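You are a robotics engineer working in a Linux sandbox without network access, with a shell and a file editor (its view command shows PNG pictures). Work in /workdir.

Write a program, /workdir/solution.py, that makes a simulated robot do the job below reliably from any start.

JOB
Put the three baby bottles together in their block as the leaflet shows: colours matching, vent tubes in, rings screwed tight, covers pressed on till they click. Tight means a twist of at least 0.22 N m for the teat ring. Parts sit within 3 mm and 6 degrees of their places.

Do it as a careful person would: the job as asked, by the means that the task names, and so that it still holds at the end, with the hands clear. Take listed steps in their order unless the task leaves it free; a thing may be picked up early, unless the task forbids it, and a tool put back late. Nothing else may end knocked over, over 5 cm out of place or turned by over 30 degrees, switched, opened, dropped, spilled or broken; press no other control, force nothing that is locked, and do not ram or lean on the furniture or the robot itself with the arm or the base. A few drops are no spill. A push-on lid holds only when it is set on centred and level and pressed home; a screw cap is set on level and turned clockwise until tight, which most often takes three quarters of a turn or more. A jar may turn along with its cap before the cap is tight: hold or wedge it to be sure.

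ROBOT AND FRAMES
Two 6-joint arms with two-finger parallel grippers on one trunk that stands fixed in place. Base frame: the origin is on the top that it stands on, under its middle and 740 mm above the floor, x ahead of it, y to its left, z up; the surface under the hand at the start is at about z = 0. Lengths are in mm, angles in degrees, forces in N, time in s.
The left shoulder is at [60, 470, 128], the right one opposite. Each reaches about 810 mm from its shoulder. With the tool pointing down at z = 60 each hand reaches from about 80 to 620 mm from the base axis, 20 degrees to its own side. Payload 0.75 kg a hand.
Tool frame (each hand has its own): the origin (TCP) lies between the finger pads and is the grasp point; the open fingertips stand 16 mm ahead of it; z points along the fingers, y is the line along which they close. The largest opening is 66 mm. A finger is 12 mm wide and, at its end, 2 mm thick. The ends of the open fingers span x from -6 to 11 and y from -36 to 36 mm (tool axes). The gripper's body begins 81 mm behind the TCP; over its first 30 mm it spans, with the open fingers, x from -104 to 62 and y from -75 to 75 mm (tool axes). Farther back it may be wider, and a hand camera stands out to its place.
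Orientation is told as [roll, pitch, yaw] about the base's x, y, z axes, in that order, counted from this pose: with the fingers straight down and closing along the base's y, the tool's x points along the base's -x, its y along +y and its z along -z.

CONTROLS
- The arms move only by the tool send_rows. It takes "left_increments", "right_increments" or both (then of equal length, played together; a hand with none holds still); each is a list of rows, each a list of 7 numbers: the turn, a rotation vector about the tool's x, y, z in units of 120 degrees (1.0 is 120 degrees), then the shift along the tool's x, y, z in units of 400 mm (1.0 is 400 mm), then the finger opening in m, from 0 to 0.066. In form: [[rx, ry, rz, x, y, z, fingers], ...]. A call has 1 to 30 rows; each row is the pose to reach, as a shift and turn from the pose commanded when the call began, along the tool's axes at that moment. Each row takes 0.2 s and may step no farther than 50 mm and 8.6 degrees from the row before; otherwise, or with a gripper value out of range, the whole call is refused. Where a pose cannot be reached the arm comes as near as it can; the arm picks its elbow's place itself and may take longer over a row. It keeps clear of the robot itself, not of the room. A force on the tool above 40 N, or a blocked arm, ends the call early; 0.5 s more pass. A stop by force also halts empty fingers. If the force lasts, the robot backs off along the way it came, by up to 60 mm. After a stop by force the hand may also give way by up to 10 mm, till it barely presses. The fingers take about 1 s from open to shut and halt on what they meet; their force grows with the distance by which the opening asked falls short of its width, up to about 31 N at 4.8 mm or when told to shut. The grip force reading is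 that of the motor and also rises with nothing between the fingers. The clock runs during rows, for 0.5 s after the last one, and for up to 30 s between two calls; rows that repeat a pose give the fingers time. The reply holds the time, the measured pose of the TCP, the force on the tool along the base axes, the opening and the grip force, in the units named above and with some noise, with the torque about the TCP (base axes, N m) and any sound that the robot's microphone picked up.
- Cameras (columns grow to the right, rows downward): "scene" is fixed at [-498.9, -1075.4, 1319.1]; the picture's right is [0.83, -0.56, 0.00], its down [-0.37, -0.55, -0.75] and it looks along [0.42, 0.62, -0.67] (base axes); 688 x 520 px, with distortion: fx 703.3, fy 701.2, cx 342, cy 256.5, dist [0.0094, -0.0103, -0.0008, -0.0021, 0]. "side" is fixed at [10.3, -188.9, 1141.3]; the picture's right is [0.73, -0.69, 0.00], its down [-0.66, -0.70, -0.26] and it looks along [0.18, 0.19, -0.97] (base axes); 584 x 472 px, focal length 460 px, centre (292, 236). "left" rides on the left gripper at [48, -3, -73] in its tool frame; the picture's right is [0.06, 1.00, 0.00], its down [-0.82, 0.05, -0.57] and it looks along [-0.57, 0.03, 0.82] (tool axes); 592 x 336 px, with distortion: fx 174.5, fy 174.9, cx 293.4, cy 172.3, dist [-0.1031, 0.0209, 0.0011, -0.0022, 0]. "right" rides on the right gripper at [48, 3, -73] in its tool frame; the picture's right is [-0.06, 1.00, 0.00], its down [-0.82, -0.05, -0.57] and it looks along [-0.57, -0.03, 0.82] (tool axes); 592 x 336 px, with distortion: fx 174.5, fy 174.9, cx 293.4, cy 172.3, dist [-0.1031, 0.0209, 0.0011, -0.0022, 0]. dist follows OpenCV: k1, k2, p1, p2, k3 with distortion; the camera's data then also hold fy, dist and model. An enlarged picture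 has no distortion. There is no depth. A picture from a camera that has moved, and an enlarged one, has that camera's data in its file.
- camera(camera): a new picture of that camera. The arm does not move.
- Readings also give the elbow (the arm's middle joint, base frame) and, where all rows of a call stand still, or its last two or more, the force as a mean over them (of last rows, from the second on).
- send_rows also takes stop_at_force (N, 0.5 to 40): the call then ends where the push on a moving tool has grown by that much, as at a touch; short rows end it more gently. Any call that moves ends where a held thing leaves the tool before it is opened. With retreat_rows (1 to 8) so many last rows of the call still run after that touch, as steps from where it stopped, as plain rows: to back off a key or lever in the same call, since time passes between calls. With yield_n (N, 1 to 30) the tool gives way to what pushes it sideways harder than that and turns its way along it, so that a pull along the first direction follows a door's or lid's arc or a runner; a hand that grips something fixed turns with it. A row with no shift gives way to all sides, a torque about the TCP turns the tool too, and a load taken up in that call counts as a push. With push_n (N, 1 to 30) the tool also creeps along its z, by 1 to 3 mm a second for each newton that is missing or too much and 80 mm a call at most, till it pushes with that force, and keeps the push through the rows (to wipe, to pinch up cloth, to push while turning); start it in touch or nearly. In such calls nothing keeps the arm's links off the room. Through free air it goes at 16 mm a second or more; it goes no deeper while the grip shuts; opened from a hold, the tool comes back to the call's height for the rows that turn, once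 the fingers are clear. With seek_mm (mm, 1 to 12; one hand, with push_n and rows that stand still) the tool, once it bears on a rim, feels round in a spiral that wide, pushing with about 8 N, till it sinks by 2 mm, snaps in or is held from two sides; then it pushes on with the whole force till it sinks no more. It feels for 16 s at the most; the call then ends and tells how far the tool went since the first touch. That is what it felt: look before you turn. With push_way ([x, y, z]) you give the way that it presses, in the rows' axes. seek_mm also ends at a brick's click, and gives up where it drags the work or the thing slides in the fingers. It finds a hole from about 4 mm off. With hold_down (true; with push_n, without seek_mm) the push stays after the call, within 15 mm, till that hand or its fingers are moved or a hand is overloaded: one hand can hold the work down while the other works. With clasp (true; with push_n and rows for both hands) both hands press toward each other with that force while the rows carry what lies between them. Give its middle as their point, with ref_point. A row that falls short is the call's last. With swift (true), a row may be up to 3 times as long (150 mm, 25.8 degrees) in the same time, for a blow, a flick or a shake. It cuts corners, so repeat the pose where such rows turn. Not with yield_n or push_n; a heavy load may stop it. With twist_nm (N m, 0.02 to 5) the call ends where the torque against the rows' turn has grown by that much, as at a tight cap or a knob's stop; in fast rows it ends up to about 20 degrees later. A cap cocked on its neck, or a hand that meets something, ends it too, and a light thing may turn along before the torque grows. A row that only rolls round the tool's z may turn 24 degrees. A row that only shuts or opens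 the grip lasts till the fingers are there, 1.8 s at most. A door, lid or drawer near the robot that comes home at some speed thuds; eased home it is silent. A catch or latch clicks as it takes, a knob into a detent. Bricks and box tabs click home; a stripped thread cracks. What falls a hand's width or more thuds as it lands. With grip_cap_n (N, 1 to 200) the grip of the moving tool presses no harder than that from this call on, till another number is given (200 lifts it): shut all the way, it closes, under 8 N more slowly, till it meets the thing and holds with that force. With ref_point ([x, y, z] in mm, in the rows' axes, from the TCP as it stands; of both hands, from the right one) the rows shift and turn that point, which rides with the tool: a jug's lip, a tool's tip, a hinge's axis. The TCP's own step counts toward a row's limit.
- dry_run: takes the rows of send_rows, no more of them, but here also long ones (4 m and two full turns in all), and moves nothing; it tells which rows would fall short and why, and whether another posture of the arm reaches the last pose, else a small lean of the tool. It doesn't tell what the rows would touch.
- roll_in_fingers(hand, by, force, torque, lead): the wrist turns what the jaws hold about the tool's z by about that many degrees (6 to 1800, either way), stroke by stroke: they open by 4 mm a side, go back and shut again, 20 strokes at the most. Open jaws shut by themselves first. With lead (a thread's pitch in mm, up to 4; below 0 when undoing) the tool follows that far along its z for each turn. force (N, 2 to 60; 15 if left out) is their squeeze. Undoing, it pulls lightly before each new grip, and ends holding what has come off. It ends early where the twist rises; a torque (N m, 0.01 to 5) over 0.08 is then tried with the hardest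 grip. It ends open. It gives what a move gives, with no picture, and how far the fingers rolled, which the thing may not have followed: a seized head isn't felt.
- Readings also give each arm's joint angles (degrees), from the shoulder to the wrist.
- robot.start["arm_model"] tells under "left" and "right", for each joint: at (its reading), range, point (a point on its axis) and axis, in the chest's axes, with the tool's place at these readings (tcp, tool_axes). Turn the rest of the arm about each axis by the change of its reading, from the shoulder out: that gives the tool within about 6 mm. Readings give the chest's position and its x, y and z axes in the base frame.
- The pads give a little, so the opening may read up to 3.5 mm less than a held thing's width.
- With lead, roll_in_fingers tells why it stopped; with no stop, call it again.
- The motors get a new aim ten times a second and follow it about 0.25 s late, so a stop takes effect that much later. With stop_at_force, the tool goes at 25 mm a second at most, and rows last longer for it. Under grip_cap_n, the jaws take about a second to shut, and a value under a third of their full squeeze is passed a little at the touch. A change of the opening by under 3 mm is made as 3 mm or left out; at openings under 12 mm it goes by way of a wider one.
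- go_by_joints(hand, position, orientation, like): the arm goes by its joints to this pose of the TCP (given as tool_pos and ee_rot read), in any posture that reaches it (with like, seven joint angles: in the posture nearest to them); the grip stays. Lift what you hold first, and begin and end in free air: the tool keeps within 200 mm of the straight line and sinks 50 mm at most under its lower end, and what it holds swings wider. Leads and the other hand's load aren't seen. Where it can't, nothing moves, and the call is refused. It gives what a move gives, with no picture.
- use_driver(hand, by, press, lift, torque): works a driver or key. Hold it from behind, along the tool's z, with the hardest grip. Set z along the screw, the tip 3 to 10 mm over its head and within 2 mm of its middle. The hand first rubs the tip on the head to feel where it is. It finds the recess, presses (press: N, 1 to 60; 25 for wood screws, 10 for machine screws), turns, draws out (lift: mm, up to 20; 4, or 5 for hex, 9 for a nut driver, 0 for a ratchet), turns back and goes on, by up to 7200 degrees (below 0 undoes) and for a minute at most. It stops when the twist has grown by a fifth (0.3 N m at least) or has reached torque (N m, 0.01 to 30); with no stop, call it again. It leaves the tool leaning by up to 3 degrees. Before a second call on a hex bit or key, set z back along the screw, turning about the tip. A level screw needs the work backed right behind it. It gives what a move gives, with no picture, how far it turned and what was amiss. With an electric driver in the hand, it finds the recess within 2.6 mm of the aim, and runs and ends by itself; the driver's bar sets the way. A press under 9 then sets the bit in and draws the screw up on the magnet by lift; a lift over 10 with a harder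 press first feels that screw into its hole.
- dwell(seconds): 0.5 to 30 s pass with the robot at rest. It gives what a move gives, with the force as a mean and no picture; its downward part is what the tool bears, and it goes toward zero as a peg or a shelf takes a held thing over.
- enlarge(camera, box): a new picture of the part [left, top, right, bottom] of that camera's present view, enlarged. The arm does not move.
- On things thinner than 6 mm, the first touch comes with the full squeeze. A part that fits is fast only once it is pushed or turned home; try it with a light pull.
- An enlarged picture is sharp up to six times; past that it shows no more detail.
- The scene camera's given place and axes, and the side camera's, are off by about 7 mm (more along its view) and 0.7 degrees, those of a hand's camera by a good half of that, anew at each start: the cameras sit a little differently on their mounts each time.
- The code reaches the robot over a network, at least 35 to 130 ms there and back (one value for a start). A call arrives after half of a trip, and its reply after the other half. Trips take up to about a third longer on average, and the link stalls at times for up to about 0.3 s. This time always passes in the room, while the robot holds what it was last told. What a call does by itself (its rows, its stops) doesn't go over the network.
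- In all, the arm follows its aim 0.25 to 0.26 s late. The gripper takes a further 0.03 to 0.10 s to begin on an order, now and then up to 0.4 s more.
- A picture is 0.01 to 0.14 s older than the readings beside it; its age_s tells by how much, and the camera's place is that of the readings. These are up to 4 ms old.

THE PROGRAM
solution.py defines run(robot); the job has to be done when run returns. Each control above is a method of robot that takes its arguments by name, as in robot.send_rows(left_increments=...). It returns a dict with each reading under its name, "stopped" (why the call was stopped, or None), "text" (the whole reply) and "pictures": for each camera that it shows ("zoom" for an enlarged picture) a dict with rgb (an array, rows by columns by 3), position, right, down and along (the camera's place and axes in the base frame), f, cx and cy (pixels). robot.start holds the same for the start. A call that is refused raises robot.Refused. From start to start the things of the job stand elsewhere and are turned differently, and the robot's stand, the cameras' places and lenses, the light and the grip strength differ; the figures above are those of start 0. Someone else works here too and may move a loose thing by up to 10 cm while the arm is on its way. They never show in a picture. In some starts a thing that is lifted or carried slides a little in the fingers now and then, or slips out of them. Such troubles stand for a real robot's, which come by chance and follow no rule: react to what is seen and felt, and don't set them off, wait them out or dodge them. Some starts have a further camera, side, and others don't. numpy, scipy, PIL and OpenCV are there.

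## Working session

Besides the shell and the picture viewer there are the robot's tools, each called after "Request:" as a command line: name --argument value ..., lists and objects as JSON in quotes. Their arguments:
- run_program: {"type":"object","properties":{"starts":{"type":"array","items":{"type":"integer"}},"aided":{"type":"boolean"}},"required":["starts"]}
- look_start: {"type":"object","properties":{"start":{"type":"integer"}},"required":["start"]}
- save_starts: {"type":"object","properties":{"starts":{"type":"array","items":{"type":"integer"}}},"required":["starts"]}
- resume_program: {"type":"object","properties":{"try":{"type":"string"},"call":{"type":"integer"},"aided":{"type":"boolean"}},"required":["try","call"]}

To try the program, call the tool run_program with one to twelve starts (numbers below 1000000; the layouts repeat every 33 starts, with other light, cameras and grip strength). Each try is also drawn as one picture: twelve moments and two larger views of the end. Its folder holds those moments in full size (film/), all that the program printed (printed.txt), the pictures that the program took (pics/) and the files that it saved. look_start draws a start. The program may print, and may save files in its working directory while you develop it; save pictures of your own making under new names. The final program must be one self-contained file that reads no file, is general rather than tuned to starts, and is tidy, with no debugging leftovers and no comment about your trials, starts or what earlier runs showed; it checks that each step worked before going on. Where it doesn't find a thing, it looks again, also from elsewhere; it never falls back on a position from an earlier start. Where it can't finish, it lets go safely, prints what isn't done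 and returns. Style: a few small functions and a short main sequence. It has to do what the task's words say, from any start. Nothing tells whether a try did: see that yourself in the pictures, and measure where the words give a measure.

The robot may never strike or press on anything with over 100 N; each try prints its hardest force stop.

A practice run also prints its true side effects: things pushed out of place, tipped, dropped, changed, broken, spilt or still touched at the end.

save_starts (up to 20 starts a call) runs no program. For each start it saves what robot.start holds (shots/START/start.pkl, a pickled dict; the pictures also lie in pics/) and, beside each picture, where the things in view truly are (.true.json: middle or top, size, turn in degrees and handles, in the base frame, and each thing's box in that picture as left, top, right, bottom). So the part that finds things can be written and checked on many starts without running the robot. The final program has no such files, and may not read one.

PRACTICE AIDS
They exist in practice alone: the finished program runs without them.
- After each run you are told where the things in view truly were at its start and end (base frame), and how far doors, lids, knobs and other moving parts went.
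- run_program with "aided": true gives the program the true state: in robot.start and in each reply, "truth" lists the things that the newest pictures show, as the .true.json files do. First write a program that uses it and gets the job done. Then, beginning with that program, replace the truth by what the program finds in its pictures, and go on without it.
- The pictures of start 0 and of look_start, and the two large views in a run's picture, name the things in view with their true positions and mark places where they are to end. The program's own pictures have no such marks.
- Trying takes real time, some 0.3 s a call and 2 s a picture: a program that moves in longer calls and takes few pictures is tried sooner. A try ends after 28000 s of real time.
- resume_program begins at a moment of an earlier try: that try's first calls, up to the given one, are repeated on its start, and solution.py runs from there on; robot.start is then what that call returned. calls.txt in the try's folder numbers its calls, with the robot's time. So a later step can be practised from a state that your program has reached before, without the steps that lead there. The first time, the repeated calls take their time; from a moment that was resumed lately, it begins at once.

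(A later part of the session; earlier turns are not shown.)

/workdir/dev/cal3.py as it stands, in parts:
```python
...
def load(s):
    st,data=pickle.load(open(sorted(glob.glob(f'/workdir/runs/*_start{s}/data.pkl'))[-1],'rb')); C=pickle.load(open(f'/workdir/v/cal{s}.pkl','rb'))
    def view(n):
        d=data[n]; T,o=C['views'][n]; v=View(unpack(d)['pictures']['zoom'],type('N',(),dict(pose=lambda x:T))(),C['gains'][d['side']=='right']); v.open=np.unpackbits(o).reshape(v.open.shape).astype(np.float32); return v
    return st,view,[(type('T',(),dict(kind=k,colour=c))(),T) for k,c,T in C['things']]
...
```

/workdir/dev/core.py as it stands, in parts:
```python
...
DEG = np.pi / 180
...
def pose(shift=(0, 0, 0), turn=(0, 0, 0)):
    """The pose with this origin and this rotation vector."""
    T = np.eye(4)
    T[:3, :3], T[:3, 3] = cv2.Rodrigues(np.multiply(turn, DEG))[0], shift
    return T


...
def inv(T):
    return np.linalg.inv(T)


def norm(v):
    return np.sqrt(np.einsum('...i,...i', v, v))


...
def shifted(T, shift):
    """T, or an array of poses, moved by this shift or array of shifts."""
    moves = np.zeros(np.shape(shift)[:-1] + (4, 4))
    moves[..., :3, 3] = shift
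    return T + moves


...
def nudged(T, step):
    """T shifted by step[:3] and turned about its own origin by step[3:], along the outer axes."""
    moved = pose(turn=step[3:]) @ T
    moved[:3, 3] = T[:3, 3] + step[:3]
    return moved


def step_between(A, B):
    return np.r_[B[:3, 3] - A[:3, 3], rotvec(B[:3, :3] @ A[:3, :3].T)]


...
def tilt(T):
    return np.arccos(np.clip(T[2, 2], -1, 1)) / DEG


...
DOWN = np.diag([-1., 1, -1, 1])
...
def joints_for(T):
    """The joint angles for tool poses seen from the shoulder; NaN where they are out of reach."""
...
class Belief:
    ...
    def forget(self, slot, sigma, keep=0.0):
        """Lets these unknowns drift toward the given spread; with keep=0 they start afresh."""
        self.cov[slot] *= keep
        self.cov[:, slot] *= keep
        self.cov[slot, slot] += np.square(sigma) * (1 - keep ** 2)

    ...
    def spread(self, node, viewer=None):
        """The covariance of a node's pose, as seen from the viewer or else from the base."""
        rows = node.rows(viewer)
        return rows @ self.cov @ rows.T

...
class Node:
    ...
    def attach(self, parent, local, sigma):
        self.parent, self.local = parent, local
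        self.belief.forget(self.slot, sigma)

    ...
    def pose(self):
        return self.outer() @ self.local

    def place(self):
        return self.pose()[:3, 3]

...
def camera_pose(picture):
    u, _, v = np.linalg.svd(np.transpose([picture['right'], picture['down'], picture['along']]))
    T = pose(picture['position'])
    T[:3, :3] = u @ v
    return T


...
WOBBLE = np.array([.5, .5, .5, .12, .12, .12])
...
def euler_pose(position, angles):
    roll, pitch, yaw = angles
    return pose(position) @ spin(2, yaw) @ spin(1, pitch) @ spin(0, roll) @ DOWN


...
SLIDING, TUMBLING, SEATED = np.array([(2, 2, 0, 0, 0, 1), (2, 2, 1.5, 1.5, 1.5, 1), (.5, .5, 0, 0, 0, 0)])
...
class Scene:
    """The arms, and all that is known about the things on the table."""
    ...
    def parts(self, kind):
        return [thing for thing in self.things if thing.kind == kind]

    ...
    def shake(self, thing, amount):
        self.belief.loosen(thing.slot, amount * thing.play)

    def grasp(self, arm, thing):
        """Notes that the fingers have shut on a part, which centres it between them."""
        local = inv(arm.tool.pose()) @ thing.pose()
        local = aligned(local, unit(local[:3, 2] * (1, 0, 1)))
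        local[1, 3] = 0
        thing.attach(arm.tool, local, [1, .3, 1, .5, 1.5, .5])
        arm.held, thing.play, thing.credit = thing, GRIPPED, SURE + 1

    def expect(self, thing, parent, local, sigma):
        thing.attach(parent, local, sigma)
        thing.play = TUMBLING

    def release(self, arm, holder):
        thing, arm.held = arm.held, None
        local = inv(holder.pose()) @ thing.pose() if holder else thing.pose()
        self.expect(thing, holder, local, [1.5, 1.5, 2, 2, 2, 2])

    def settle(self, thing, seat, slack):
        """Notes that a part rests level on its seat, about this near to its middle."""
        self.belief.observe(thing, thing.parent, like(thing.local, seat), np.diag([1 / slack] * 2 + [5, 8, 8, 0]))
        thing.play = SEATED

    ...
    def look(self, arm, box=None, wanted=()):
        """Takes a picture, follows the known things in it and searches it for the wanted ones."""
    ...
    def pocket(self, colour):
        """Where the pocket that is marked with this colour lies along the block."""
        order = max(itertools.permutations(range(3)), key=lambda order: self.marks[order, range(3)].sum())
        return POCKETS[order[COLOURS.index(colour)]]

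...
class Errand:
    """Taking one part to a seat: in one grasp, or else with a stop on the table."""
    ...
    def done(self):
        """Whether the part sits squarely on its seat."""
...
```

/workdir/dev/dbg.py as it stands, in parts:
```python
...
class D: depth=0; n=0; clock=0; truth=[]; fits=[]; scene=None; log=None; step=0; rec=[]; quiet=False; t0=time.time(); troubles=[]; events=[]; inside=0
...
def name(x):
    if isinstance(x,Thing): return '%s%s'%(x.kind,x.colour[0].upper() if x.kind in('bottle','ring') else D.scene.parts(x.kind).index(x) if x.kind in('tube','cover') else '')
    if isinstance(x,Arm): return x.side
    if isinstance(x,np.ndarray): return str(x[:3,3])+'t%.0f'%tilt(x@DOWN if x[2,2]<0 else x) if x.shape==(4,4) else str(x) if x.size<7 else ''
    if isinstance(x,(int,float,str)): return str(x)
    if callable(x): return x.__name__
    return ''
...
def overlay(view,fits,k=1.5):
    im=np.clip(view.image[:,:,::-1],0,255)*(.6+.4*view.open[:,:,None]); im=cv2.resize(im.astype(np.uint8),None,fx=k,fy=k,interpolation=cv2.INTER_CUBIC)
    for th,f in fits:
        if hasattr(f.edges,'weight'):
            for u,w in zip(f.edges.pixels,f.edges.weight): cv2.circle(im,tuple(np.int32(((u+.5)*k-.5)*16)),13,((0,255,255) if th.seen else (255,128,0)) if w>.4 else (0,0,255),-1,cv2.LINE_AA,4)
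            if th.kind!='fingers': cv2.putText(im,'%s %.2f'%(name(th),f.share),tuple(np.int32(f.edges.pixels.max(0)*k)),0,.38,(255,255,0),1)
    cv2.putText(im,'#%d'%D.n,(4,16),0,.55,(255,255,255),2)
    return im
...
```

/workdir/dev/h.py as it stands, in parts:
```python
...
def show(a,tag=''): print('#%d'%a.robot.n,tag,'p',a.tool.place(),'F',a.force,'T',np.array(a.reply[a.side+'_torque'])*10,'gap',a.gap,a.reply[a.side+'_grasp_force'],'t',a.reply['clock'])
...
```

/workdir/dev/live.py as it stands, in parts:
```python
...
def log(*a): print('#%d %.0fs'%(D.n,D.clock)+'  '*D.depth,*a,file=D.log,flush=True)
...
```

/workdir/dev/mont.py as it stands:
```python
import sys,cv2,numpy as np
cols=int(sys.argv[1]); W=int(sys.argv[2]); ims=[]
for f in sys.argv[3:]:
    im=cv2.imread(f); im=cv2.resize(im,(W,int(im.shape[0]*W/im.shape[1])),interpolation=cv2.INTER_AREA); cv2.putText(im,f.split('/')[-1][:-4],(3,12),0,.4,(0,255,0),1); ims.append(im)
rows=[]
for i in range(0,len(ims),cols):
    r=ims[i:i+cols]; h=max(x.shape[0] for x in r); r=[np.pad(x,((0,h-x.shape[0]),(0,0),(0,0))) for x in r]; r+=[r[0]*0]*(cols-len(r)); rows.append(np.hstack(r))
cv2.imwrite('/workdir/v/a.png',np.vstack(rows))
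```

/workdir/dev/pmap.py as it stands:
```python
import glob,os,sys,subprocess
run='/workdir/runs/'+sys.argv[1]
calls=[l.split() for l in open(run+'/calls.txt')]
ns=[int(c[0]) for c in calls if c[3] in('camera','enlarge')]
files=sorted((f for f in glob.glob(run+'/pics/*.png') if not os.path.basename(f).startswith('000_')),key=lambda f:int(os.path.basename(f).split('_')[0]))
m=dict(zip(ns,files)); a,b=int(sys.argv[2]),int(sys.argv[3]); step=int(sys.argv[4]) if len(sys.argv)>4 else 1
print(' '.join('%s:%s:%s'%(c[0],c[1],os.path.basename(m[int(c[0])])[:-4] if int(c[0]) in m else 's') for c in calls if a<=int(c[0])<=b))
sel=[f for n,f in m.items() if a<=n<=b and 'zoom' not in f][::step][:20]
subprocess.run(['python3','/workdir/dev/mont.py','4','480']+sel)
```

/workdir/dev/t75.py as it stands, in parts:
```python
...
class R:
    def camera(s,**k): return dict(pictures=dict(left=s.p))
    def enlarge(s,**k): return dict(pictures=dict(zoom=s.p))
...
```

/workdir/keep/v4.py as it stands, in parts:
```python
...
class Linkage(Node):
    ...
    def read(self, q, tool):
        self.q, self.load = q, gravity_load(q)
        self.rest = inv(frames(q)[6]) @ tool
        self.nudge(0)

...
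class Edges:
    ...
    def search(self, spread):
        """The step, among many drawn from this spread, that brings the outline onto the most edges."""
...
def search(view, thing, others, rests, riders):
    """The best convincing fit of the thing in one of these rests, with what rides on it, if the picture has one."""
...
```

View /workdir/runs/048_start325/film.png

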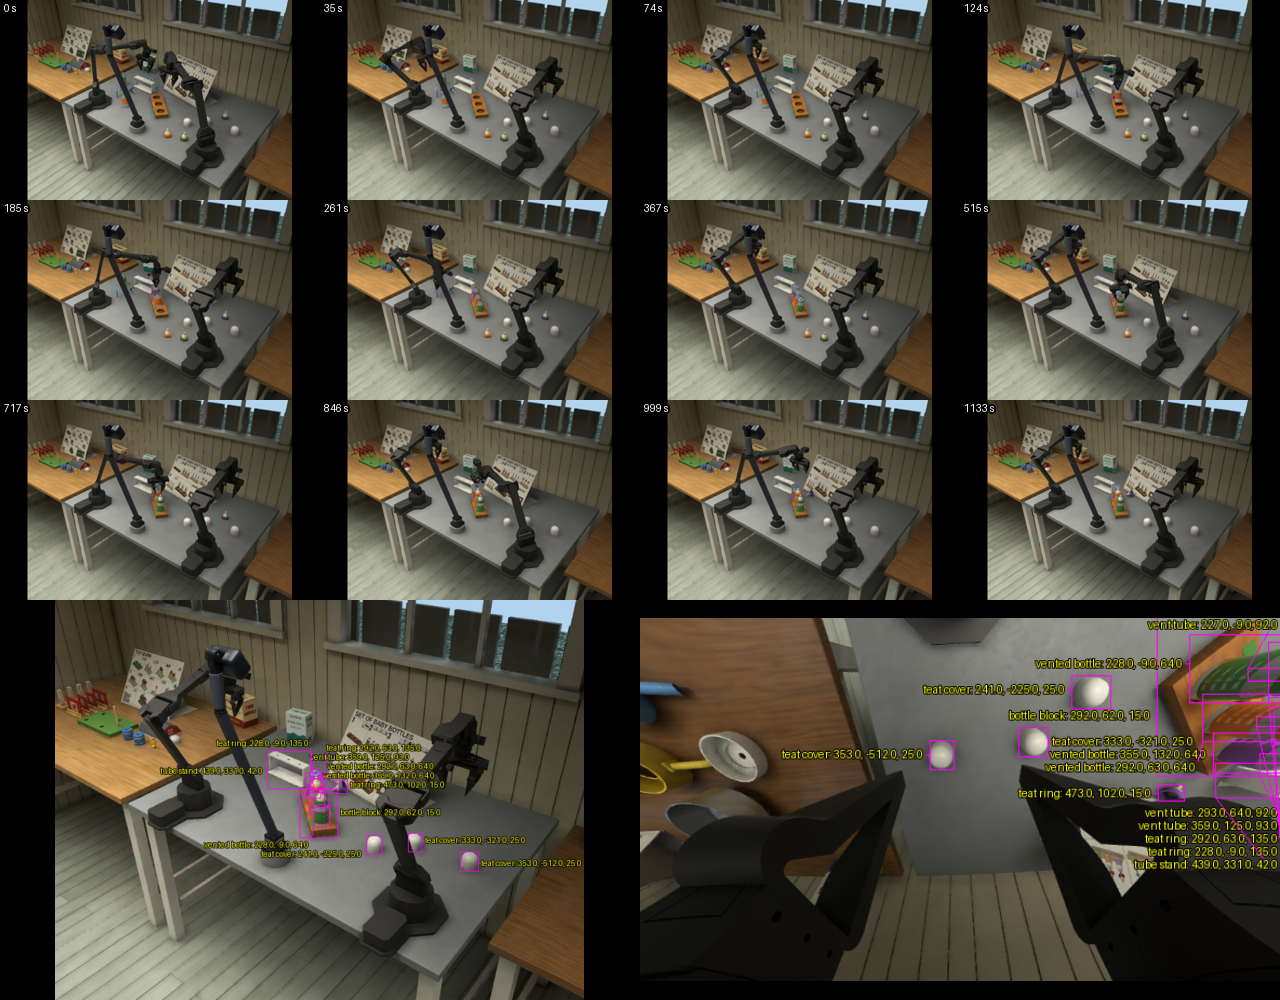

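View /workdir/v/a.png

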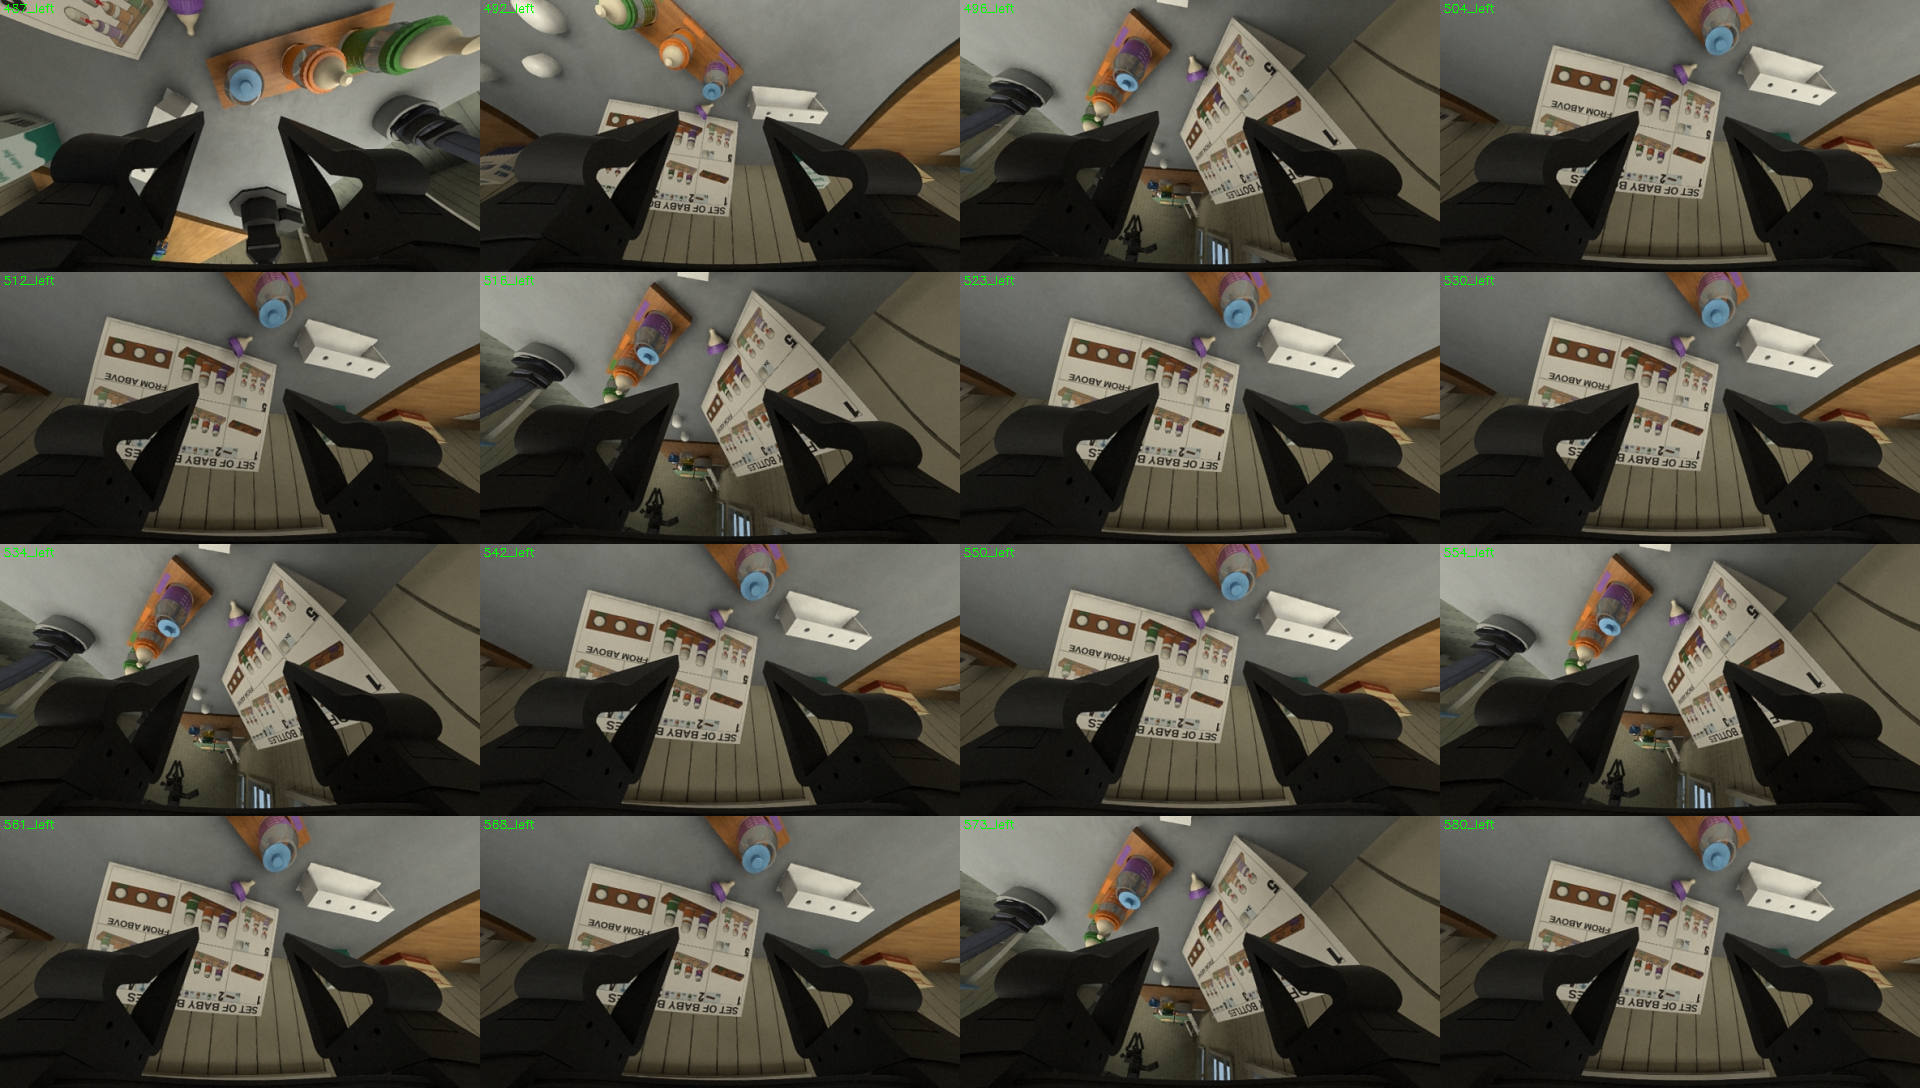

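```bash
cd /workdir; python3 dev/pmap.py 048_start325 345 436
```

```text
345:772.8:s 346:774.5:s 347:775.8:s 348:777.0:s 349:780.2:s 350:781.3:s 351:782.3:s 352:785.2:s 353:786.7:s 354:787.6:s 355:790.3:s 356:792.0:s 357:793.1:s 358:794.3:s 359:801.2:s 360:802.3:s 361:803.3:s 362:806.8:s 363:809.4:s 364:810.3:s 365:813.3:s 366:813.4:416_left 367:820.2:s 368:821.0:s 369:827.5:s 370:828.9:s 371:829.1:421_right 372:832.0:s 373:832.1:423_right 374:834.8:s 375:836.3:s 376:839.2:s 377:839.3:427_right 378:846.0:s 379:847.2:s 380:847.2:431_right 381:847.4:432_right 382:850.3:s 383:850.3:434_right 384:854.5:s 385:854.5:436_right 386:858.4:s 387:862.2:s 388:862.2:439_right 389:866.3:s 390:866.3:441_right 391:870.1:s 392:873.9:s 393:874.0:444_right 394:878.0:s 395:878.1:446_right 396:879.7:s 397:882.6:s 398:882.6:449_right 399:889.4:s 400:890.2:s 401:896.7:s 402:897.0:454_left 403:899.9:s 404:900.0:456_left 405:902.7:s 406:904.4:s 407:905.5:s 408:912.1:s 409:916.8:s 410:918.0:s 411:919.3:s 412:926.0:s 413:932.6:s 414:933.3:s 415:934.7:s 416:936.9:s 417:939.5:s 418:940.8:s 419:942.4:s 420:944.9:s 421:946.4:s 422:947.7:s 423:950.3:s 424:951.4:s 425:952.6:s 426:955.1:s 427:956.3:s 428:957.9:s 429:960.4:s 430:961.6:s 431:963.0:s 432:965.9:s 433:969.1:s 434:969.1:487_left 435:970.5:s 436:971.4:s
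```

View /workdir/v/a.png

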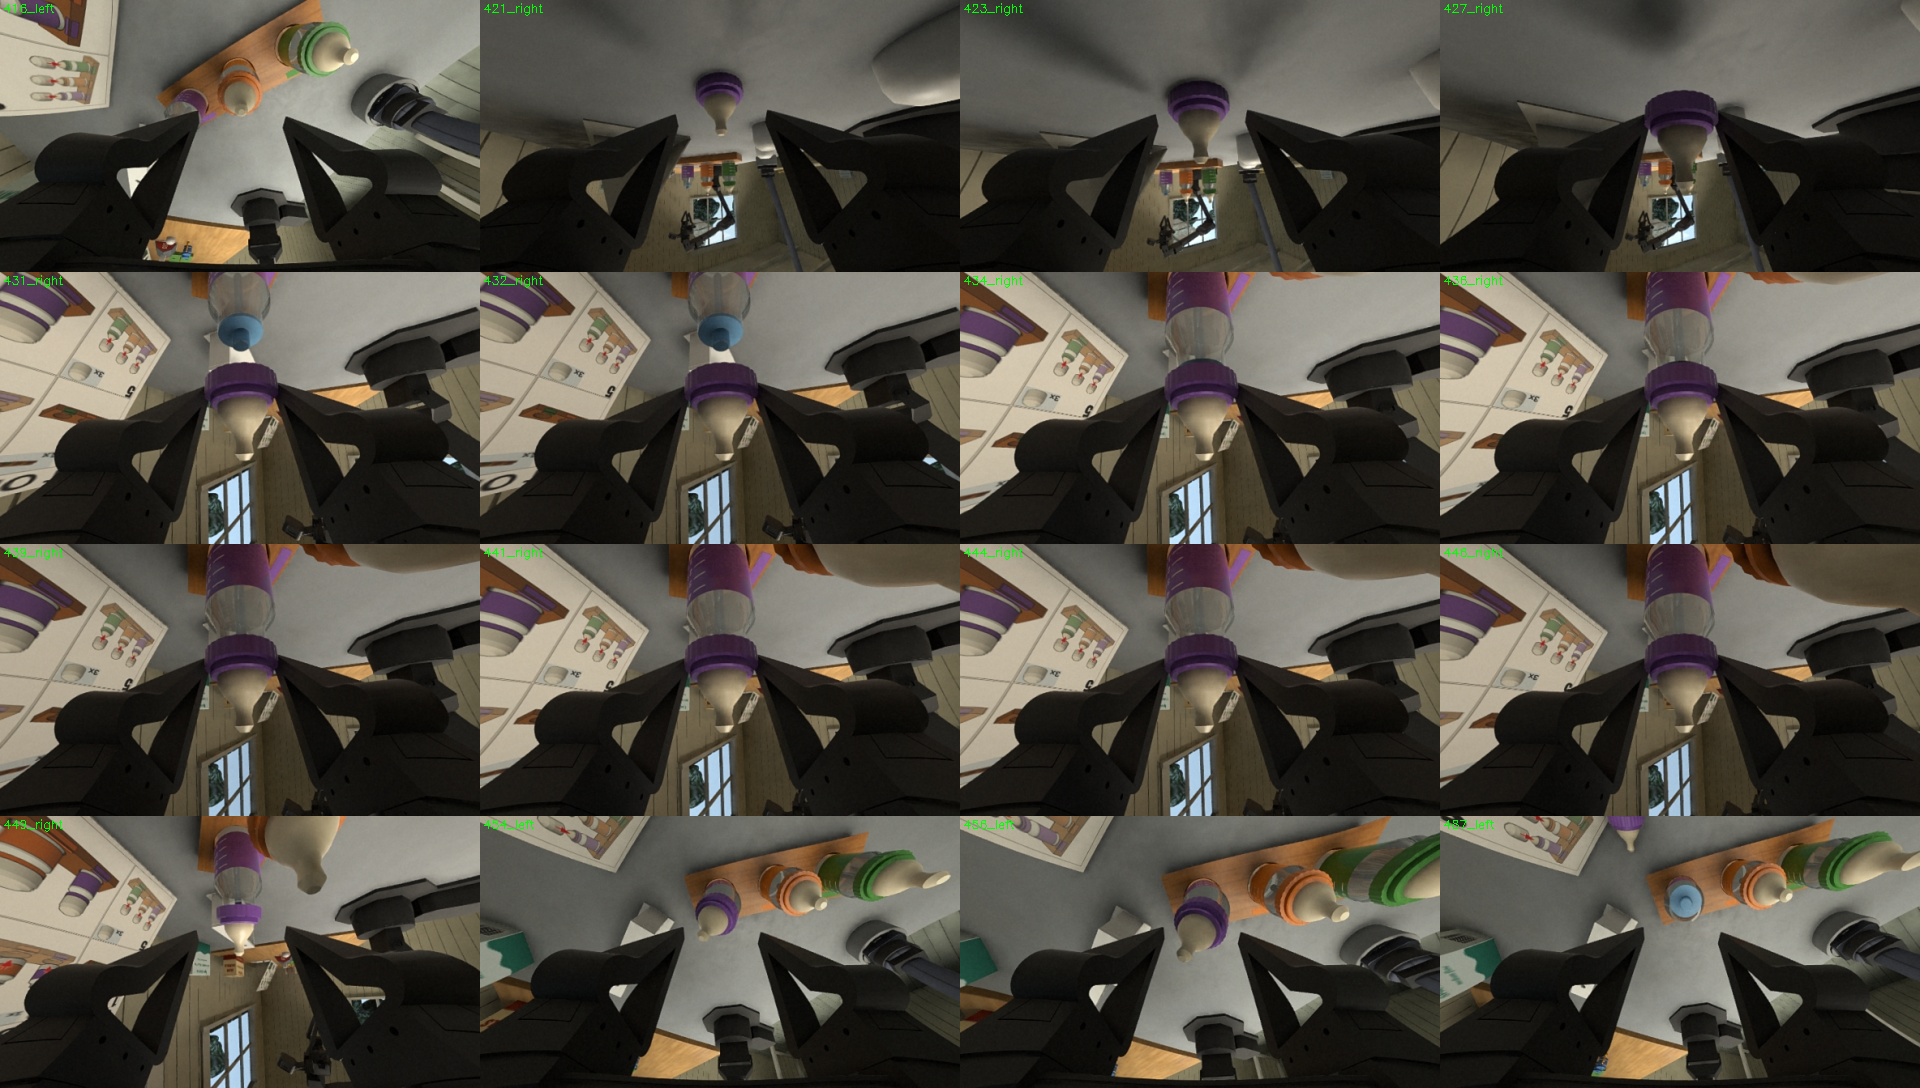

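```bash
cd /workdir; python3 - <<'E'
import cv2,numpy as np
p='runs/048_start325/pics/'
def c(n,x,y,w=130,h=130,k=4):
    im=cv2.imread(p+n+'.png')[max(y-h//2,0):y+h//2,x-w//2:x+w//2]; im=cv2.resize(im,(w*k,h*k),interpolation=cv2.INTER_CUBIC)
    im=np.clip(im*1.5,0,255).astype(np.uint8); cv2.putText(im,n,(4,16),0,.6,(0,255,0),2); return im
cv2.imwrite('v/a.png',np.vstack([np.hstack([c('431_right',296,100),c('446_right',296,125),c('449_right',296,115)]),np.hstack([c('454_left',296,120),c('456_left',296,125),c('487_left',296,110)])]))
E
ls runs/048_start325/film
```

```text
00_0s.png
01_35s.png
02_74s.png
03_124s.png
04_185s.png
05_261s.png
06_367s.png
07_515s.png
08_717s.png
09_846s.png
10_999s.png
11_1133s.png
```

View /workdir/v/a.png

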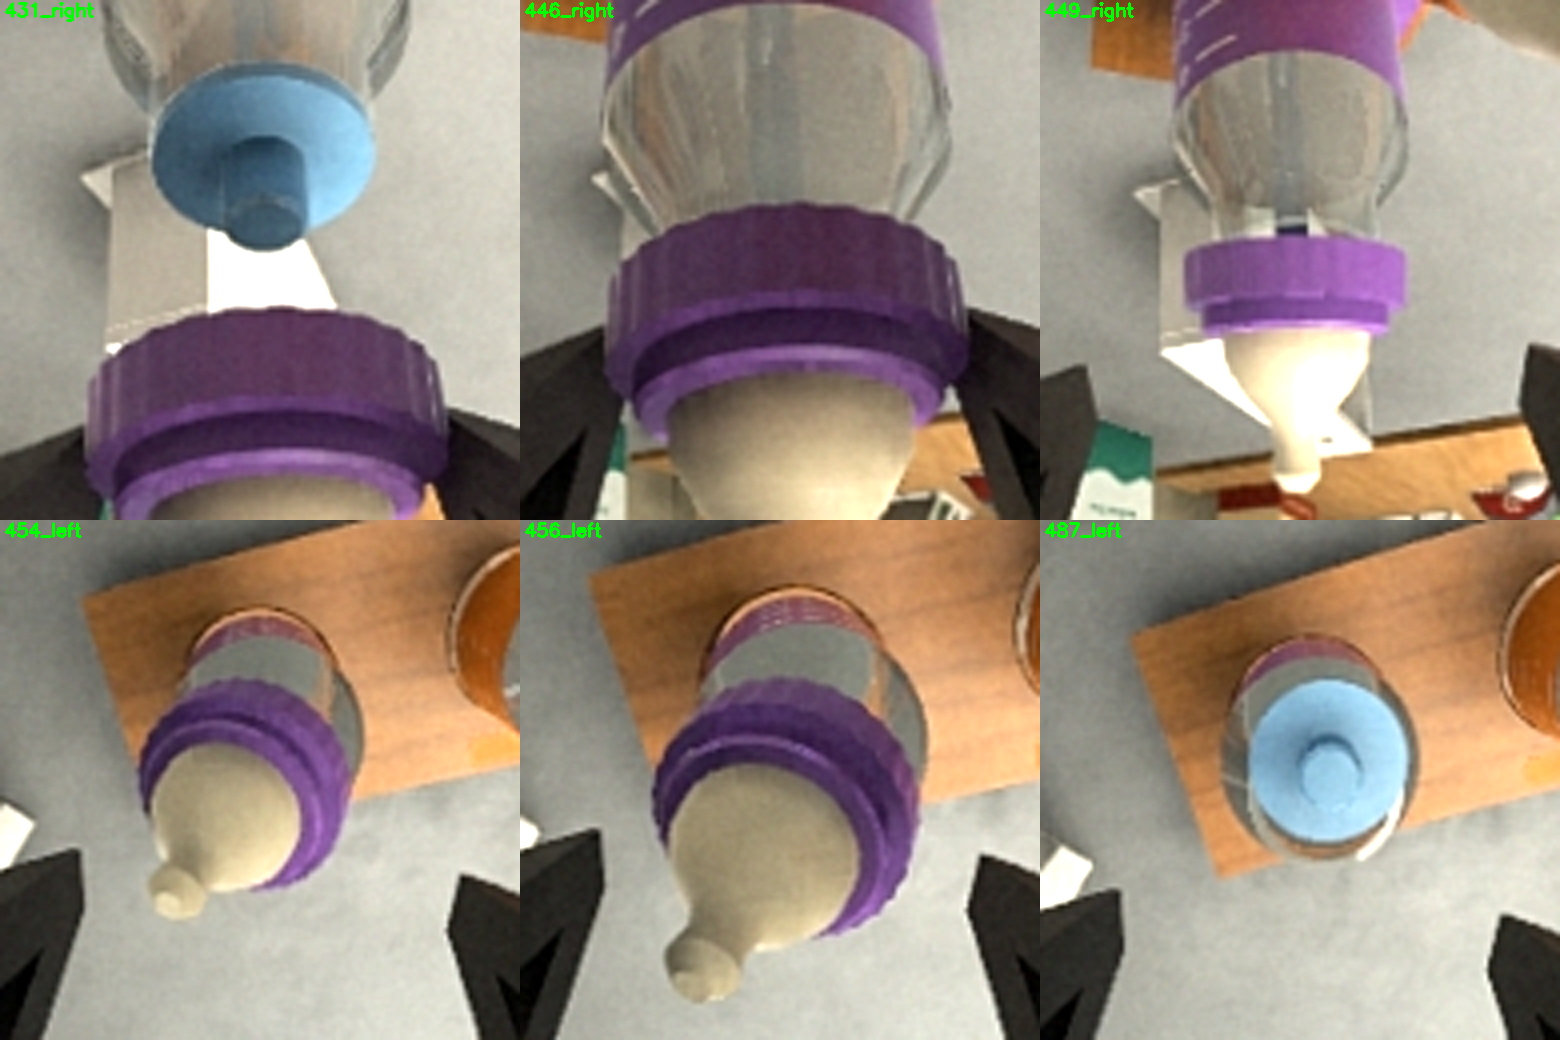

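```bash
cd /workdir; cat > solution.py <<'E'
import numpy as np, cv2
def run(robot):
    print('\n'.join(l for l in robot.start['text'].split('\n') if not l.startswith(('right','chest'))))
    r=robot.camera(camera='left')
    s=robot.camera(camera='scene')
    for t in s.get('truth',[]):
        if t['name'] in('teat ring','vent tube','vented bottle'): print(t['name'],t['centre'],t['yaw'],t['tilt'])
    p=s['pictures']['scene']; d=np.array([355,132,110])-np.array(p['position'])
    u=p['cx']+p['f']*d@p['right']/(d@p['along']); v=p['cy']+p['f']*d@p['down']/(d@p['along'])
    robot.enlarge(camera='scene',box=[int(u-60),int(v-55),int(u+60),int(v+35)])
E
```

```text
(no output)
```

Request:
resume_program --try "048_start325" --call 409 --aided true

```text
start 325: the program ran to its end; ended at 917 s after 3 calls; force stops 0; side effects: feed purple ring is still touched; picture: runs/049_start325/film.png
truly, at the start (base frame, mm): bottle block middle [291.0, 62.0, 15.0], turned -131.0 degrees; vented bottle middle [285.0, 420.0, 56.0], turned -25.0 degrees; vent tube middle [342.0, 365.0, 12.0], turned -176.0 degrees; vented bottle middle [152.0, 268.0, 56.0], turned 118.0 degrees; vent tube middle [493.0, 304.0, 43.0], turned 100.0 degrees; vented bottle middle [380.0, 520.0, 56.0], turned 159.0 degrees; vent tube middle [200.0, 404.0, 43.0], turned 17.0 degrees; teat ring middle [468.0, -389.0, 27.0], turned -120.0 degrees; teat cover middle [353.0, -512.0, 25.0], turned -101.0 degrees; teat ring middle [70.0, -193.0, 27.0], turned 29.0 degrees; teat cover middle [241.0, -225.0, 25.0], turned 171.0 degrees; teat ring middle [107.0, -295.0, 27.0], turned 0.0 degrees; teat cover middle [333.0, -321.0, 25.0], turned -71.0 degrees; tube stand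 middle [439.0, 331.0, 42.0], turned -93.0 degrees; bottle leaflet middle [581.0, -18.0, 133.0], turned -102.0 degrees
truly, at the end (base frame, mm): bottle block middle [292.0, 62.0, 15.0], turned -131.0 degrees; vented bottle middle [353.0, 134.0, 64.0], turned 176.0 degrees; vent tube middle [227.0, -9.0, 92.0], turned -64.0 degrees; vented bottle middle [292.0, 63.0, 64.0], turned -121.0 degrees; vent tube middle [293.0, 64.0, 92.0], turned 152.0 degrees; vented bottle middle [228.0, -9.0, 64.0], turned -101.0 degrees; vent tube middle [356.0, 139.0, 93.0], turned 159.0 degrees; teat ring middle [359.0, 143.0, 142.0], turned -131.0 degrees; teat cover middle [353.0, -512.0, 25.0], turned -101.0 degrees; teat ring middle [292.0, 63.0, 135.0], turned -89.0 degrees; teat cover middle [241.0, -225.0, 25.0], turned 171.0 degrees; teat ring middle [228.0, -9.0, 135.0], turned -3.0 degrees; teat cover middle [333.0, -321.0, 25.0], turned -71.0 degrees; tube stand middle [439.0, 331.0, 42.0], turned -93.0 degrees; bottle leaflet middle [581.0, -18.0, 133.0], turned -102.0 degrees
clock: 916.8
left_tool_pos: [355.5, 136.2, 145.0]
left_ee_rot: [1.1, -0.2, 151.4]
left_wrist_force: [1.1, -2.6, 13.1]
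left_torque: [-0.33, -0.11, 0.22]
left_finger_gap: 40.5
left_grasp_force: 31.4
left_joint angles: [48.0, 18.0, 0.0, 81.7, 1.1, 80.1, -160.9]
left_elbow: [160.0, 359.0, 394.8]
left joints allow a turn about the tool's z of: [10.0, -330.0]
vented bottle [353.0, 134.0, 64.0] 176.0 1
vent tube [227.0, -9.0, 92.0] -64.0 0
vented bottle [292.0, 63.0, 64.0] -121.0 0
vent tube [293.0, 64.0, 92.0] 152.0 0
vented bottle [228.0, -9.0, 64.0] -101.0 0
vent tube [356.0, 139.0, 93.0] 159.0 1
teat ring [359.0, 143.0, 142.0] -131.0 14
teat ring [292.0, 63.0, 135.0] -89.0 0
teat ring [228.0, -9.0, 135.0] -3.0 0
```

```bash
cd /workdir; ls runs/049_start325/pics; head -3 solution.py
```

```text
463_left.json
463_left.png
464_scene.json
464_scene.png
465_zoom.json
465_zoom.png
import numpy as np, cv2
def run(robot):
    print('\n'.join(l for l in robot.start['text'].split('\n') if not l.startswith(('right','chest'))))
```

Request:
resume_program --try "048_start325" --call 405 --aided true

```text
start 325: the program ran to its end; ended at 903 s after 3 calls; force stops 0; side effects: none; picture: runs/050_start325/film.png
truly, at the start (base frame, mm): bottle block middle [291.0, 62.0, 15.0], turned -131.0 degrees; vented bottle middle [285.0, 420.0, 56.0], turned -25.0 degrees; vent tube middle [342.0, 365.0, 12.0], turned -176.0 degrees; vented bottle middle [152.0, 268.0, 56.0], turned 118.0 degrees; vent tube middle [493.0, 304.0, 43.0], turned 100.0 degrees; vented bottle middle [380.0, 520.0, 56.0], turned 159.0 degrees; vent tube middle [200.0, 404.0, 43.0], turned 17.0 degrees; teat ring middle [468.0, -389.0, 27.0], turned -120.0 degrees; teat cover middle [353.0, -512.0, 25.0], turned -101.0 degrees; teat ring middle [70.0, -193.0, 27.0], turned 29.0 degrees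; teat cover middle [241.0, -225.0, 25.0], turned 171.0 degrees; teat ring middle [107.0, -295.0, 27.0], turned 0.0 degrees; teat cover middle [333.0, -321.0, 25.0], turned -71.0 degrees; tube stand middle [439.0, 331.0, 42.0], turned -93.0 degrees; bottle leaflet middle [581.0, -18.0, 133.0], turned -102.0 degrees
truly, at the end (base frame, mm): bottle block middle [292.0, 62.0, 15.0], turned -131.0 degrees; vented bottle middle [354.0, 133.0, 64.0], turned -64.0 degrees; vent tube middle [227.0, -9.0, 92.0], turned -64.0 degrees; vented bottle middle [292.0, 63.0, 64.0], turned -121.0 degrees; vent tube middle [293.0, 64.0, 92.0], turned 152.0 degrees; vented bottle middle [228.0, -9.0, 64.0], turned -101.0 degrees; vent tube middle [358.0, 141.0, 93.0], turned 13.0 degrees; teat ring middle [360.0, 146.0, 141.0], turned -165.0 degrees; teat cover middle [353.0, -512.0, 25.0], turned -101.0 degrees; teat ring middle [292.0, 63.0, 135.0], turned -89.0 degrees; teat cover middle [241.0, -225.0, 25.0], turned 171.0 degrees; teat ring middle [228.0, -9.0, 135.0], turned -3.0 degrees; teat cover middle [333.0, -321.0, 25.0], turned -71.0 degrees; tube stand middle [439.0, 331.0, 42.0], turned -93.0 degrees; bottle leaflet middle [581.0, -18.0, 133.0], turned -102.0 degrees
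clock: 902.7
left_tool_pos: [356.0, 139.5, 144.4]
left_ee_rot: [0.9, -0.2, 120.8]
left_wrist_force: [-0.5, 0.4, -1.9]
left_torque: [0.0, -0.1, -0.02]
left_finger_gap: 58.0
left_grasp_force: 0.0
left_joint angles: [47.8, 18.0, 0.0, 81.8, 0.9, 80.6, 168.3]
left_elbow: [160.0, 359.0, 394.8]
left joints allow a turn about the tool's z of: [340.0, 0.0]
vented bottle [354.0, 133.0, 64.0] -64.0 0
vent tube [227.0, -9.0, 92.0] -64.0 0
vented bottle [292.0, 63.0, 64.0] -121.0 0
vent tube [293.0, 64.0, 92.0] 152.0 0
vented bottle [228.0, -9.0, 64.0] -101.0 0
vent tube [358.0, 141.0, 93.0] 13.0 0
teat ring [360.0, 146.0, 141.0] -165.0 20
teat ring [292.0, 63.0, 135.0] -89.0 0
teat ring [228.0, -9.0, 135.0] -3.0 0
```

```bash
cd /workdir; cp keep/v4.py solution.py; cat > dev/t76.py <<'E'
import re,glob,sys
for f in sorted(glob.glob('/workdir/runs/0[34]*/log.txt')):
    L=open(f).read().split('\n')
    for i,l in enumerate(L):
        m=re.search(r'> put (\w+) bottle(\w) \[ *0\. +0\. +105\.5\]t0 \[(.*?)\]t(\d+)',l)
        if not m: continue
        hops=0; out='?'; last=''; after=''
        for j in range(i+1,min(i+200,len(L))):
            if ' at [' in L[j]: hops+=1
            if 'TROUBLE' in L[j]: out=L[j].split('TROUBLE')[1][:40]; break
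            if 'LOWER' in L[j]:
                out='ok'
                k=next((k for k in range(j,min(j+12,len(L))) if 'look' in L[k]),None)
                r=k and re.search(r'-?ring%s[^;]*'%m[2],L[k]); after=r[0] if r else ''
                break
        print('%2s'%m[4],f.split('/')[-2],l.split()[0],m[1][0],m[2],'hops',hops,out,re.sub(' +',' ',after))
E
python3 dev/t76.py | sort -n | awk '$1>=30' | cut -c1-170; python3 dev/t76.py | awk '{b=int(($1+5)/10)*10; n[b]++; h[b]+=$7; if($8!="ok")t[b]++} END{for(b in n) print b,n[b],h[b]/n[b],t[b]+0}' | sort -n
```

```text
30 030_start33 #264 l O hops 3 ok ringO 0.84 v1.0 s1.2 [ 1.4 1. 105.5] ax[-0.1 -0.1] e[1 3 0] t0/0
30 031_start60 #421 r P hops 3 ok ringP 0.88 v1.0 s1.3 [ -0.2 -1.1 107.1] ax[0.8 1.8] e[-3 3 1] t2/0
30 044_start47 #362 r P hops 4 ok ringP 0.76 v1.0 s0.9 [ -1.1 0.1 105. ] ax[0.1 0.4] e[ 1 -2 -1] t0/0
30 044_start51 #497 r O hops 27  a ring does not go onto its seat 
30 045_start84 #440 r O hops 4 ok ringO 0.93 v1.0 s0.6 [ -0.1 0.7 104.5] ax[ 0.3 -1. ] e[ 0 3 -1] t1/0
32 044_start51 #561 r O hops 24  a ring does not go onto its seat 
36 044_start51 #425 l P hops 3 ok ringP 0.76 v1.0 s1.2 [ 0.8 1.2 105.3] ax[ 0.3 -1.4] e[-1 3 -1] t1/0
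39 044_start48 #377 r G hops 3 ok ringG 0.90 v1.0 s1.3 [ -0.4 1.9 105.1] ax[ 0.5 -0.7] e[ 4 -1 0] t1/0
39 044_start51 #617 r O hops 0  a ring has turned in the fingers 
40 031_start63 #352 r P hops 10 ok ringP 0.90 v1.0 s0.9 [ -1. 3.5 105.5] ax[ 0.3 -0.2] e[ 2 -7 0] t0/0
53 044_start51 #622 r O hops 4 ok ringO 0.81 v1.0 s2.2 [ 0.1 1.6 105.8] ax[-0.1 5. ] e[ 1 2 -3] t5/8
60 032_start68 #253 r O hops 3 ok ringO 0.93 v1.0 s0.8 [ -0. -1.5 105.1] ax[0.2 0.7] e[ 8 2 -1] t1/0
0 36 4.11111 8
10 25 10.08 11
20 9 7.77778 3
30 9 9.11111 2
40 4 4 1
50 1 4 0
60 1 3 0
```

Request:
save_starts --starts '[325]'

```text
shots/325: start.pkl, pics/000_scene.true.json, pics/000_right.true.json, pics/000_left.true.json, pics/000_side.true.json
```

```bash
cd /workdir; cat > dev/t77.py <<'E'
exec(open('/workdir/dev/rp.py').read())
RUN='/workdir/runs/048_start325'; start=pickle.load(open('/workdir/shots/325/start.pkl','rb'))
def pic(n):
    f=glob.glob(RUN+'/pics/%03d_*.png'%n)[0]; p=json.load(open(f[:-3]+'json')); p['rgb']=cv2.imread(f)[:,:,::-1].copy(); return p,f.split('_')[-1][:-4]
class R:
    def camera(s,**k): return dict(pictures={k['camera']:s.p})
    def enlarge(s,**k): return dict(pictures=dict(zoom=s.p))
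r=R(); r.start=start; S=D.scene=Scene(r); fits={}
fit0,acc0=S.fit,S.accept
def fit(view,t,*a,**k): f=fit0(view,t,*a,**k); fits.setdefault(t,f); return f
def acc(view,t,f): fits[t]=f; acc0(view,t,f)
S.fit,S.accept=fit,acc
mount={a.side:inv(euler_pose(start[a.side+'_tool_pos'],start[a.side+'_ee_rot']))@camera_pose(start['pictures'][a.side]) for a in S.arms}
arm=None
def see(n,gap=66,wanted=(),show=None):
    global arm
    r.p,side=pic(n)
    if side!='zoom':
        arm=S.arms[side=='right']; T=camera_pose(r.p)@inv(mount[side]); q=joints_for(inv(arm.origin)@T)
        keep=np.exp(-norm(q-arm.q)/40); S.belief.forget(arm.tool.slot,WOBBLE,keep); arm.tool.local=nudged(np.eye(4),keep*step_between(np.eye(4),arm.tool.local))
        arm.q=q; arm.linkage.read(q,inv(arm.origin)@T); arm.gap=gap
    fits.clear(); D.n=n; v=S.look(arm,[0] if side=='zoom' else None,wanted)
    if show:
        cv2.imwrite('/tmp/r%d.jpg'%n,overlay(v,fits.items(),3)[150:650,600:1200]); L=inv(B.pose())@show.pose(); f=fits.get(show)
        print(n,'seen',show.seen,'share %.2f'%f.share,'rel',L[:3,3],'ax',L[:2,2]/DEG,'tooltilt %.0f'%tilt(arm.tool.pose()@DOWN),'| bottle',B.place(),'%.2f'%fits[B].share,B.seen,'tube',TB.local[:3,3],'sd',np.sqrt(np.diag(S.belief.spread(show,B)))[:3])
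    return v
nums=sorted(int(os.path.basename(f)[:3]) for f in glob.glob(RUN+'/pics/*.png'))
for n in nums:
    if 0<n<70: see(n,wanted=S.sought)
print([name(t) for t in S.things if not t.credit], S.block.place())
tubes=S.parts('tube')
for b,t,g in zip(S.parts('bottle'),tubes,S.parts('ring')):
    b.handled=True; b.credit=t.credit=3; seat=pose((S.pocket(b.colour),0,8)); S.expect(b,S.block,seat,[1,1,.2,.1,.1,1]); b.play=SEATED
    S.expect(t,b,pose((0,0,41.5)),[1,1,.2,.1,.1,1]); t.play=SEATED
    if b.colour!='purple': S.expect(g,b,pose((0,0,100.5)),[.4,.4,.2,.1,.1,1]); g.play=SEATED
B,TB,G=S.parts('bottle')[2],tubes[2],S.parts('ring')[2]
see(416,66); see(421,66,show=G); see(423,66,show=G)
see(427,49) if 0 else None
# the grasp: same place in the hand as in picture 427
S.grasp(arm,G); G.attach(arm.tool,shifted(G.local,(0,0,-22)),[3,.3,3,.5,1.5,.5]); G.handled=True; G.holder=B; G.seat=pose((0,0,105.5))
for n in (427,431,432,434,436,439,441,444,446):
    if n==432:
        for t in (TB,): S.shake(t,6)
    S.shake(G,.3); see(n,48,show=G)
S.release(arm,B); pickle.dump((S.belief.cov,),open('/tmp/x.pkl','wb'))
see(449,64,show=G); print('done',Errand(S,G,B).done())
if len(sys.argv)>1: S.settle(G,G.seat,1)
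see(454,58,show=G); see(456,58,show=G); print('done',Errand(S,G,B).done())
E
export OMP_NUM_THREADS=1 OPENBLAS_NUM_THREADS=1; python3 dev/t77.py settle; python3 dev/mont.py 4 480 /tmp/r{432,434,436,441,446,449,454,456}.jpg; python3 dev/t77.py | tail -4
```

```text
[] [294.3  63.6  -0.5]
[] [294.3  63.6  -0.5]Traceback (most recent call last):
  File "/workdir/dev/t77.py", line 37, in <module>
    see(416,66); see(421,66,show=G); see(423,66,show=G)
                 ~~~^^^^^^^^^^^^^^^
  File "/workdir/dev/t77.py", line 25, in see
    print(n,'seen',show.seen,'share %.2f'%f.share,'rel',L[:3,3],'ax',L[:2,2]/DEG,'tooltilt %.0f'%tilt(arm.tool.pose()@DOWN),'| bottle',B.place(),'%.2f'%fits[B].share,B.seen,'tube',TB.local[:3,3],'sd',np.sqrt(np.diag(S.belief.spread(show,B)))[:3])
                                                                                                                                                        ~~~~^^^
KeyError: <__main__.Thing object at 0x7f4914807240>
[ WARN:0@0.007] global loadsave.cpp:275 findDecoder imread_('/tmp/r432.jpg'): can't open/read file: check file path/integrity
Traceback (most recent call last):
  File "/workdir/dev/mont.py", line 4, in <module>
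    im=cv2.imread(f); im=cv2.resize(im,(W,int(im.shape[0]*W/im.shape[1])),interpolation=cv2.INTER_AREA); cv2.putText(im,f.split('/')[-1][:-4],(3,12),0,.4,(0,255,0),1); ims.append(im)
                                              ^^^^^^^^
AttributeError: 'NoneType' object has no attribute 'shape'
Traceback (most recent call last):
  File "/workdir/dev/t77.py", line 37, in <module>
    see(416,66); see(421,66,show=G); see(423,66,show=G)
                 ~~~^^^^^^^^^^^^^^^
  File "/workdir/dev/t77.py", line 25, in see
    print(n,'seen',show.seen,'share %.2f'%f.share,'rel',L[:3,3],'ax',L[:2,2]/DEG,'tooltilt %.0f'%tilt(arm.tool.pose()@DOWN),'| bottle',B.place(),'%.2f'%fits[B].share,B.seen,'tube',TB.local[:3,3],'sd',np.sqrt(np.diag(S.belief.spread(show,B)))[:3])
                                                                                                                                                        ~~~~^^^
KeyError: <__main__.Thing object at 0x7fbc8a903240>
```

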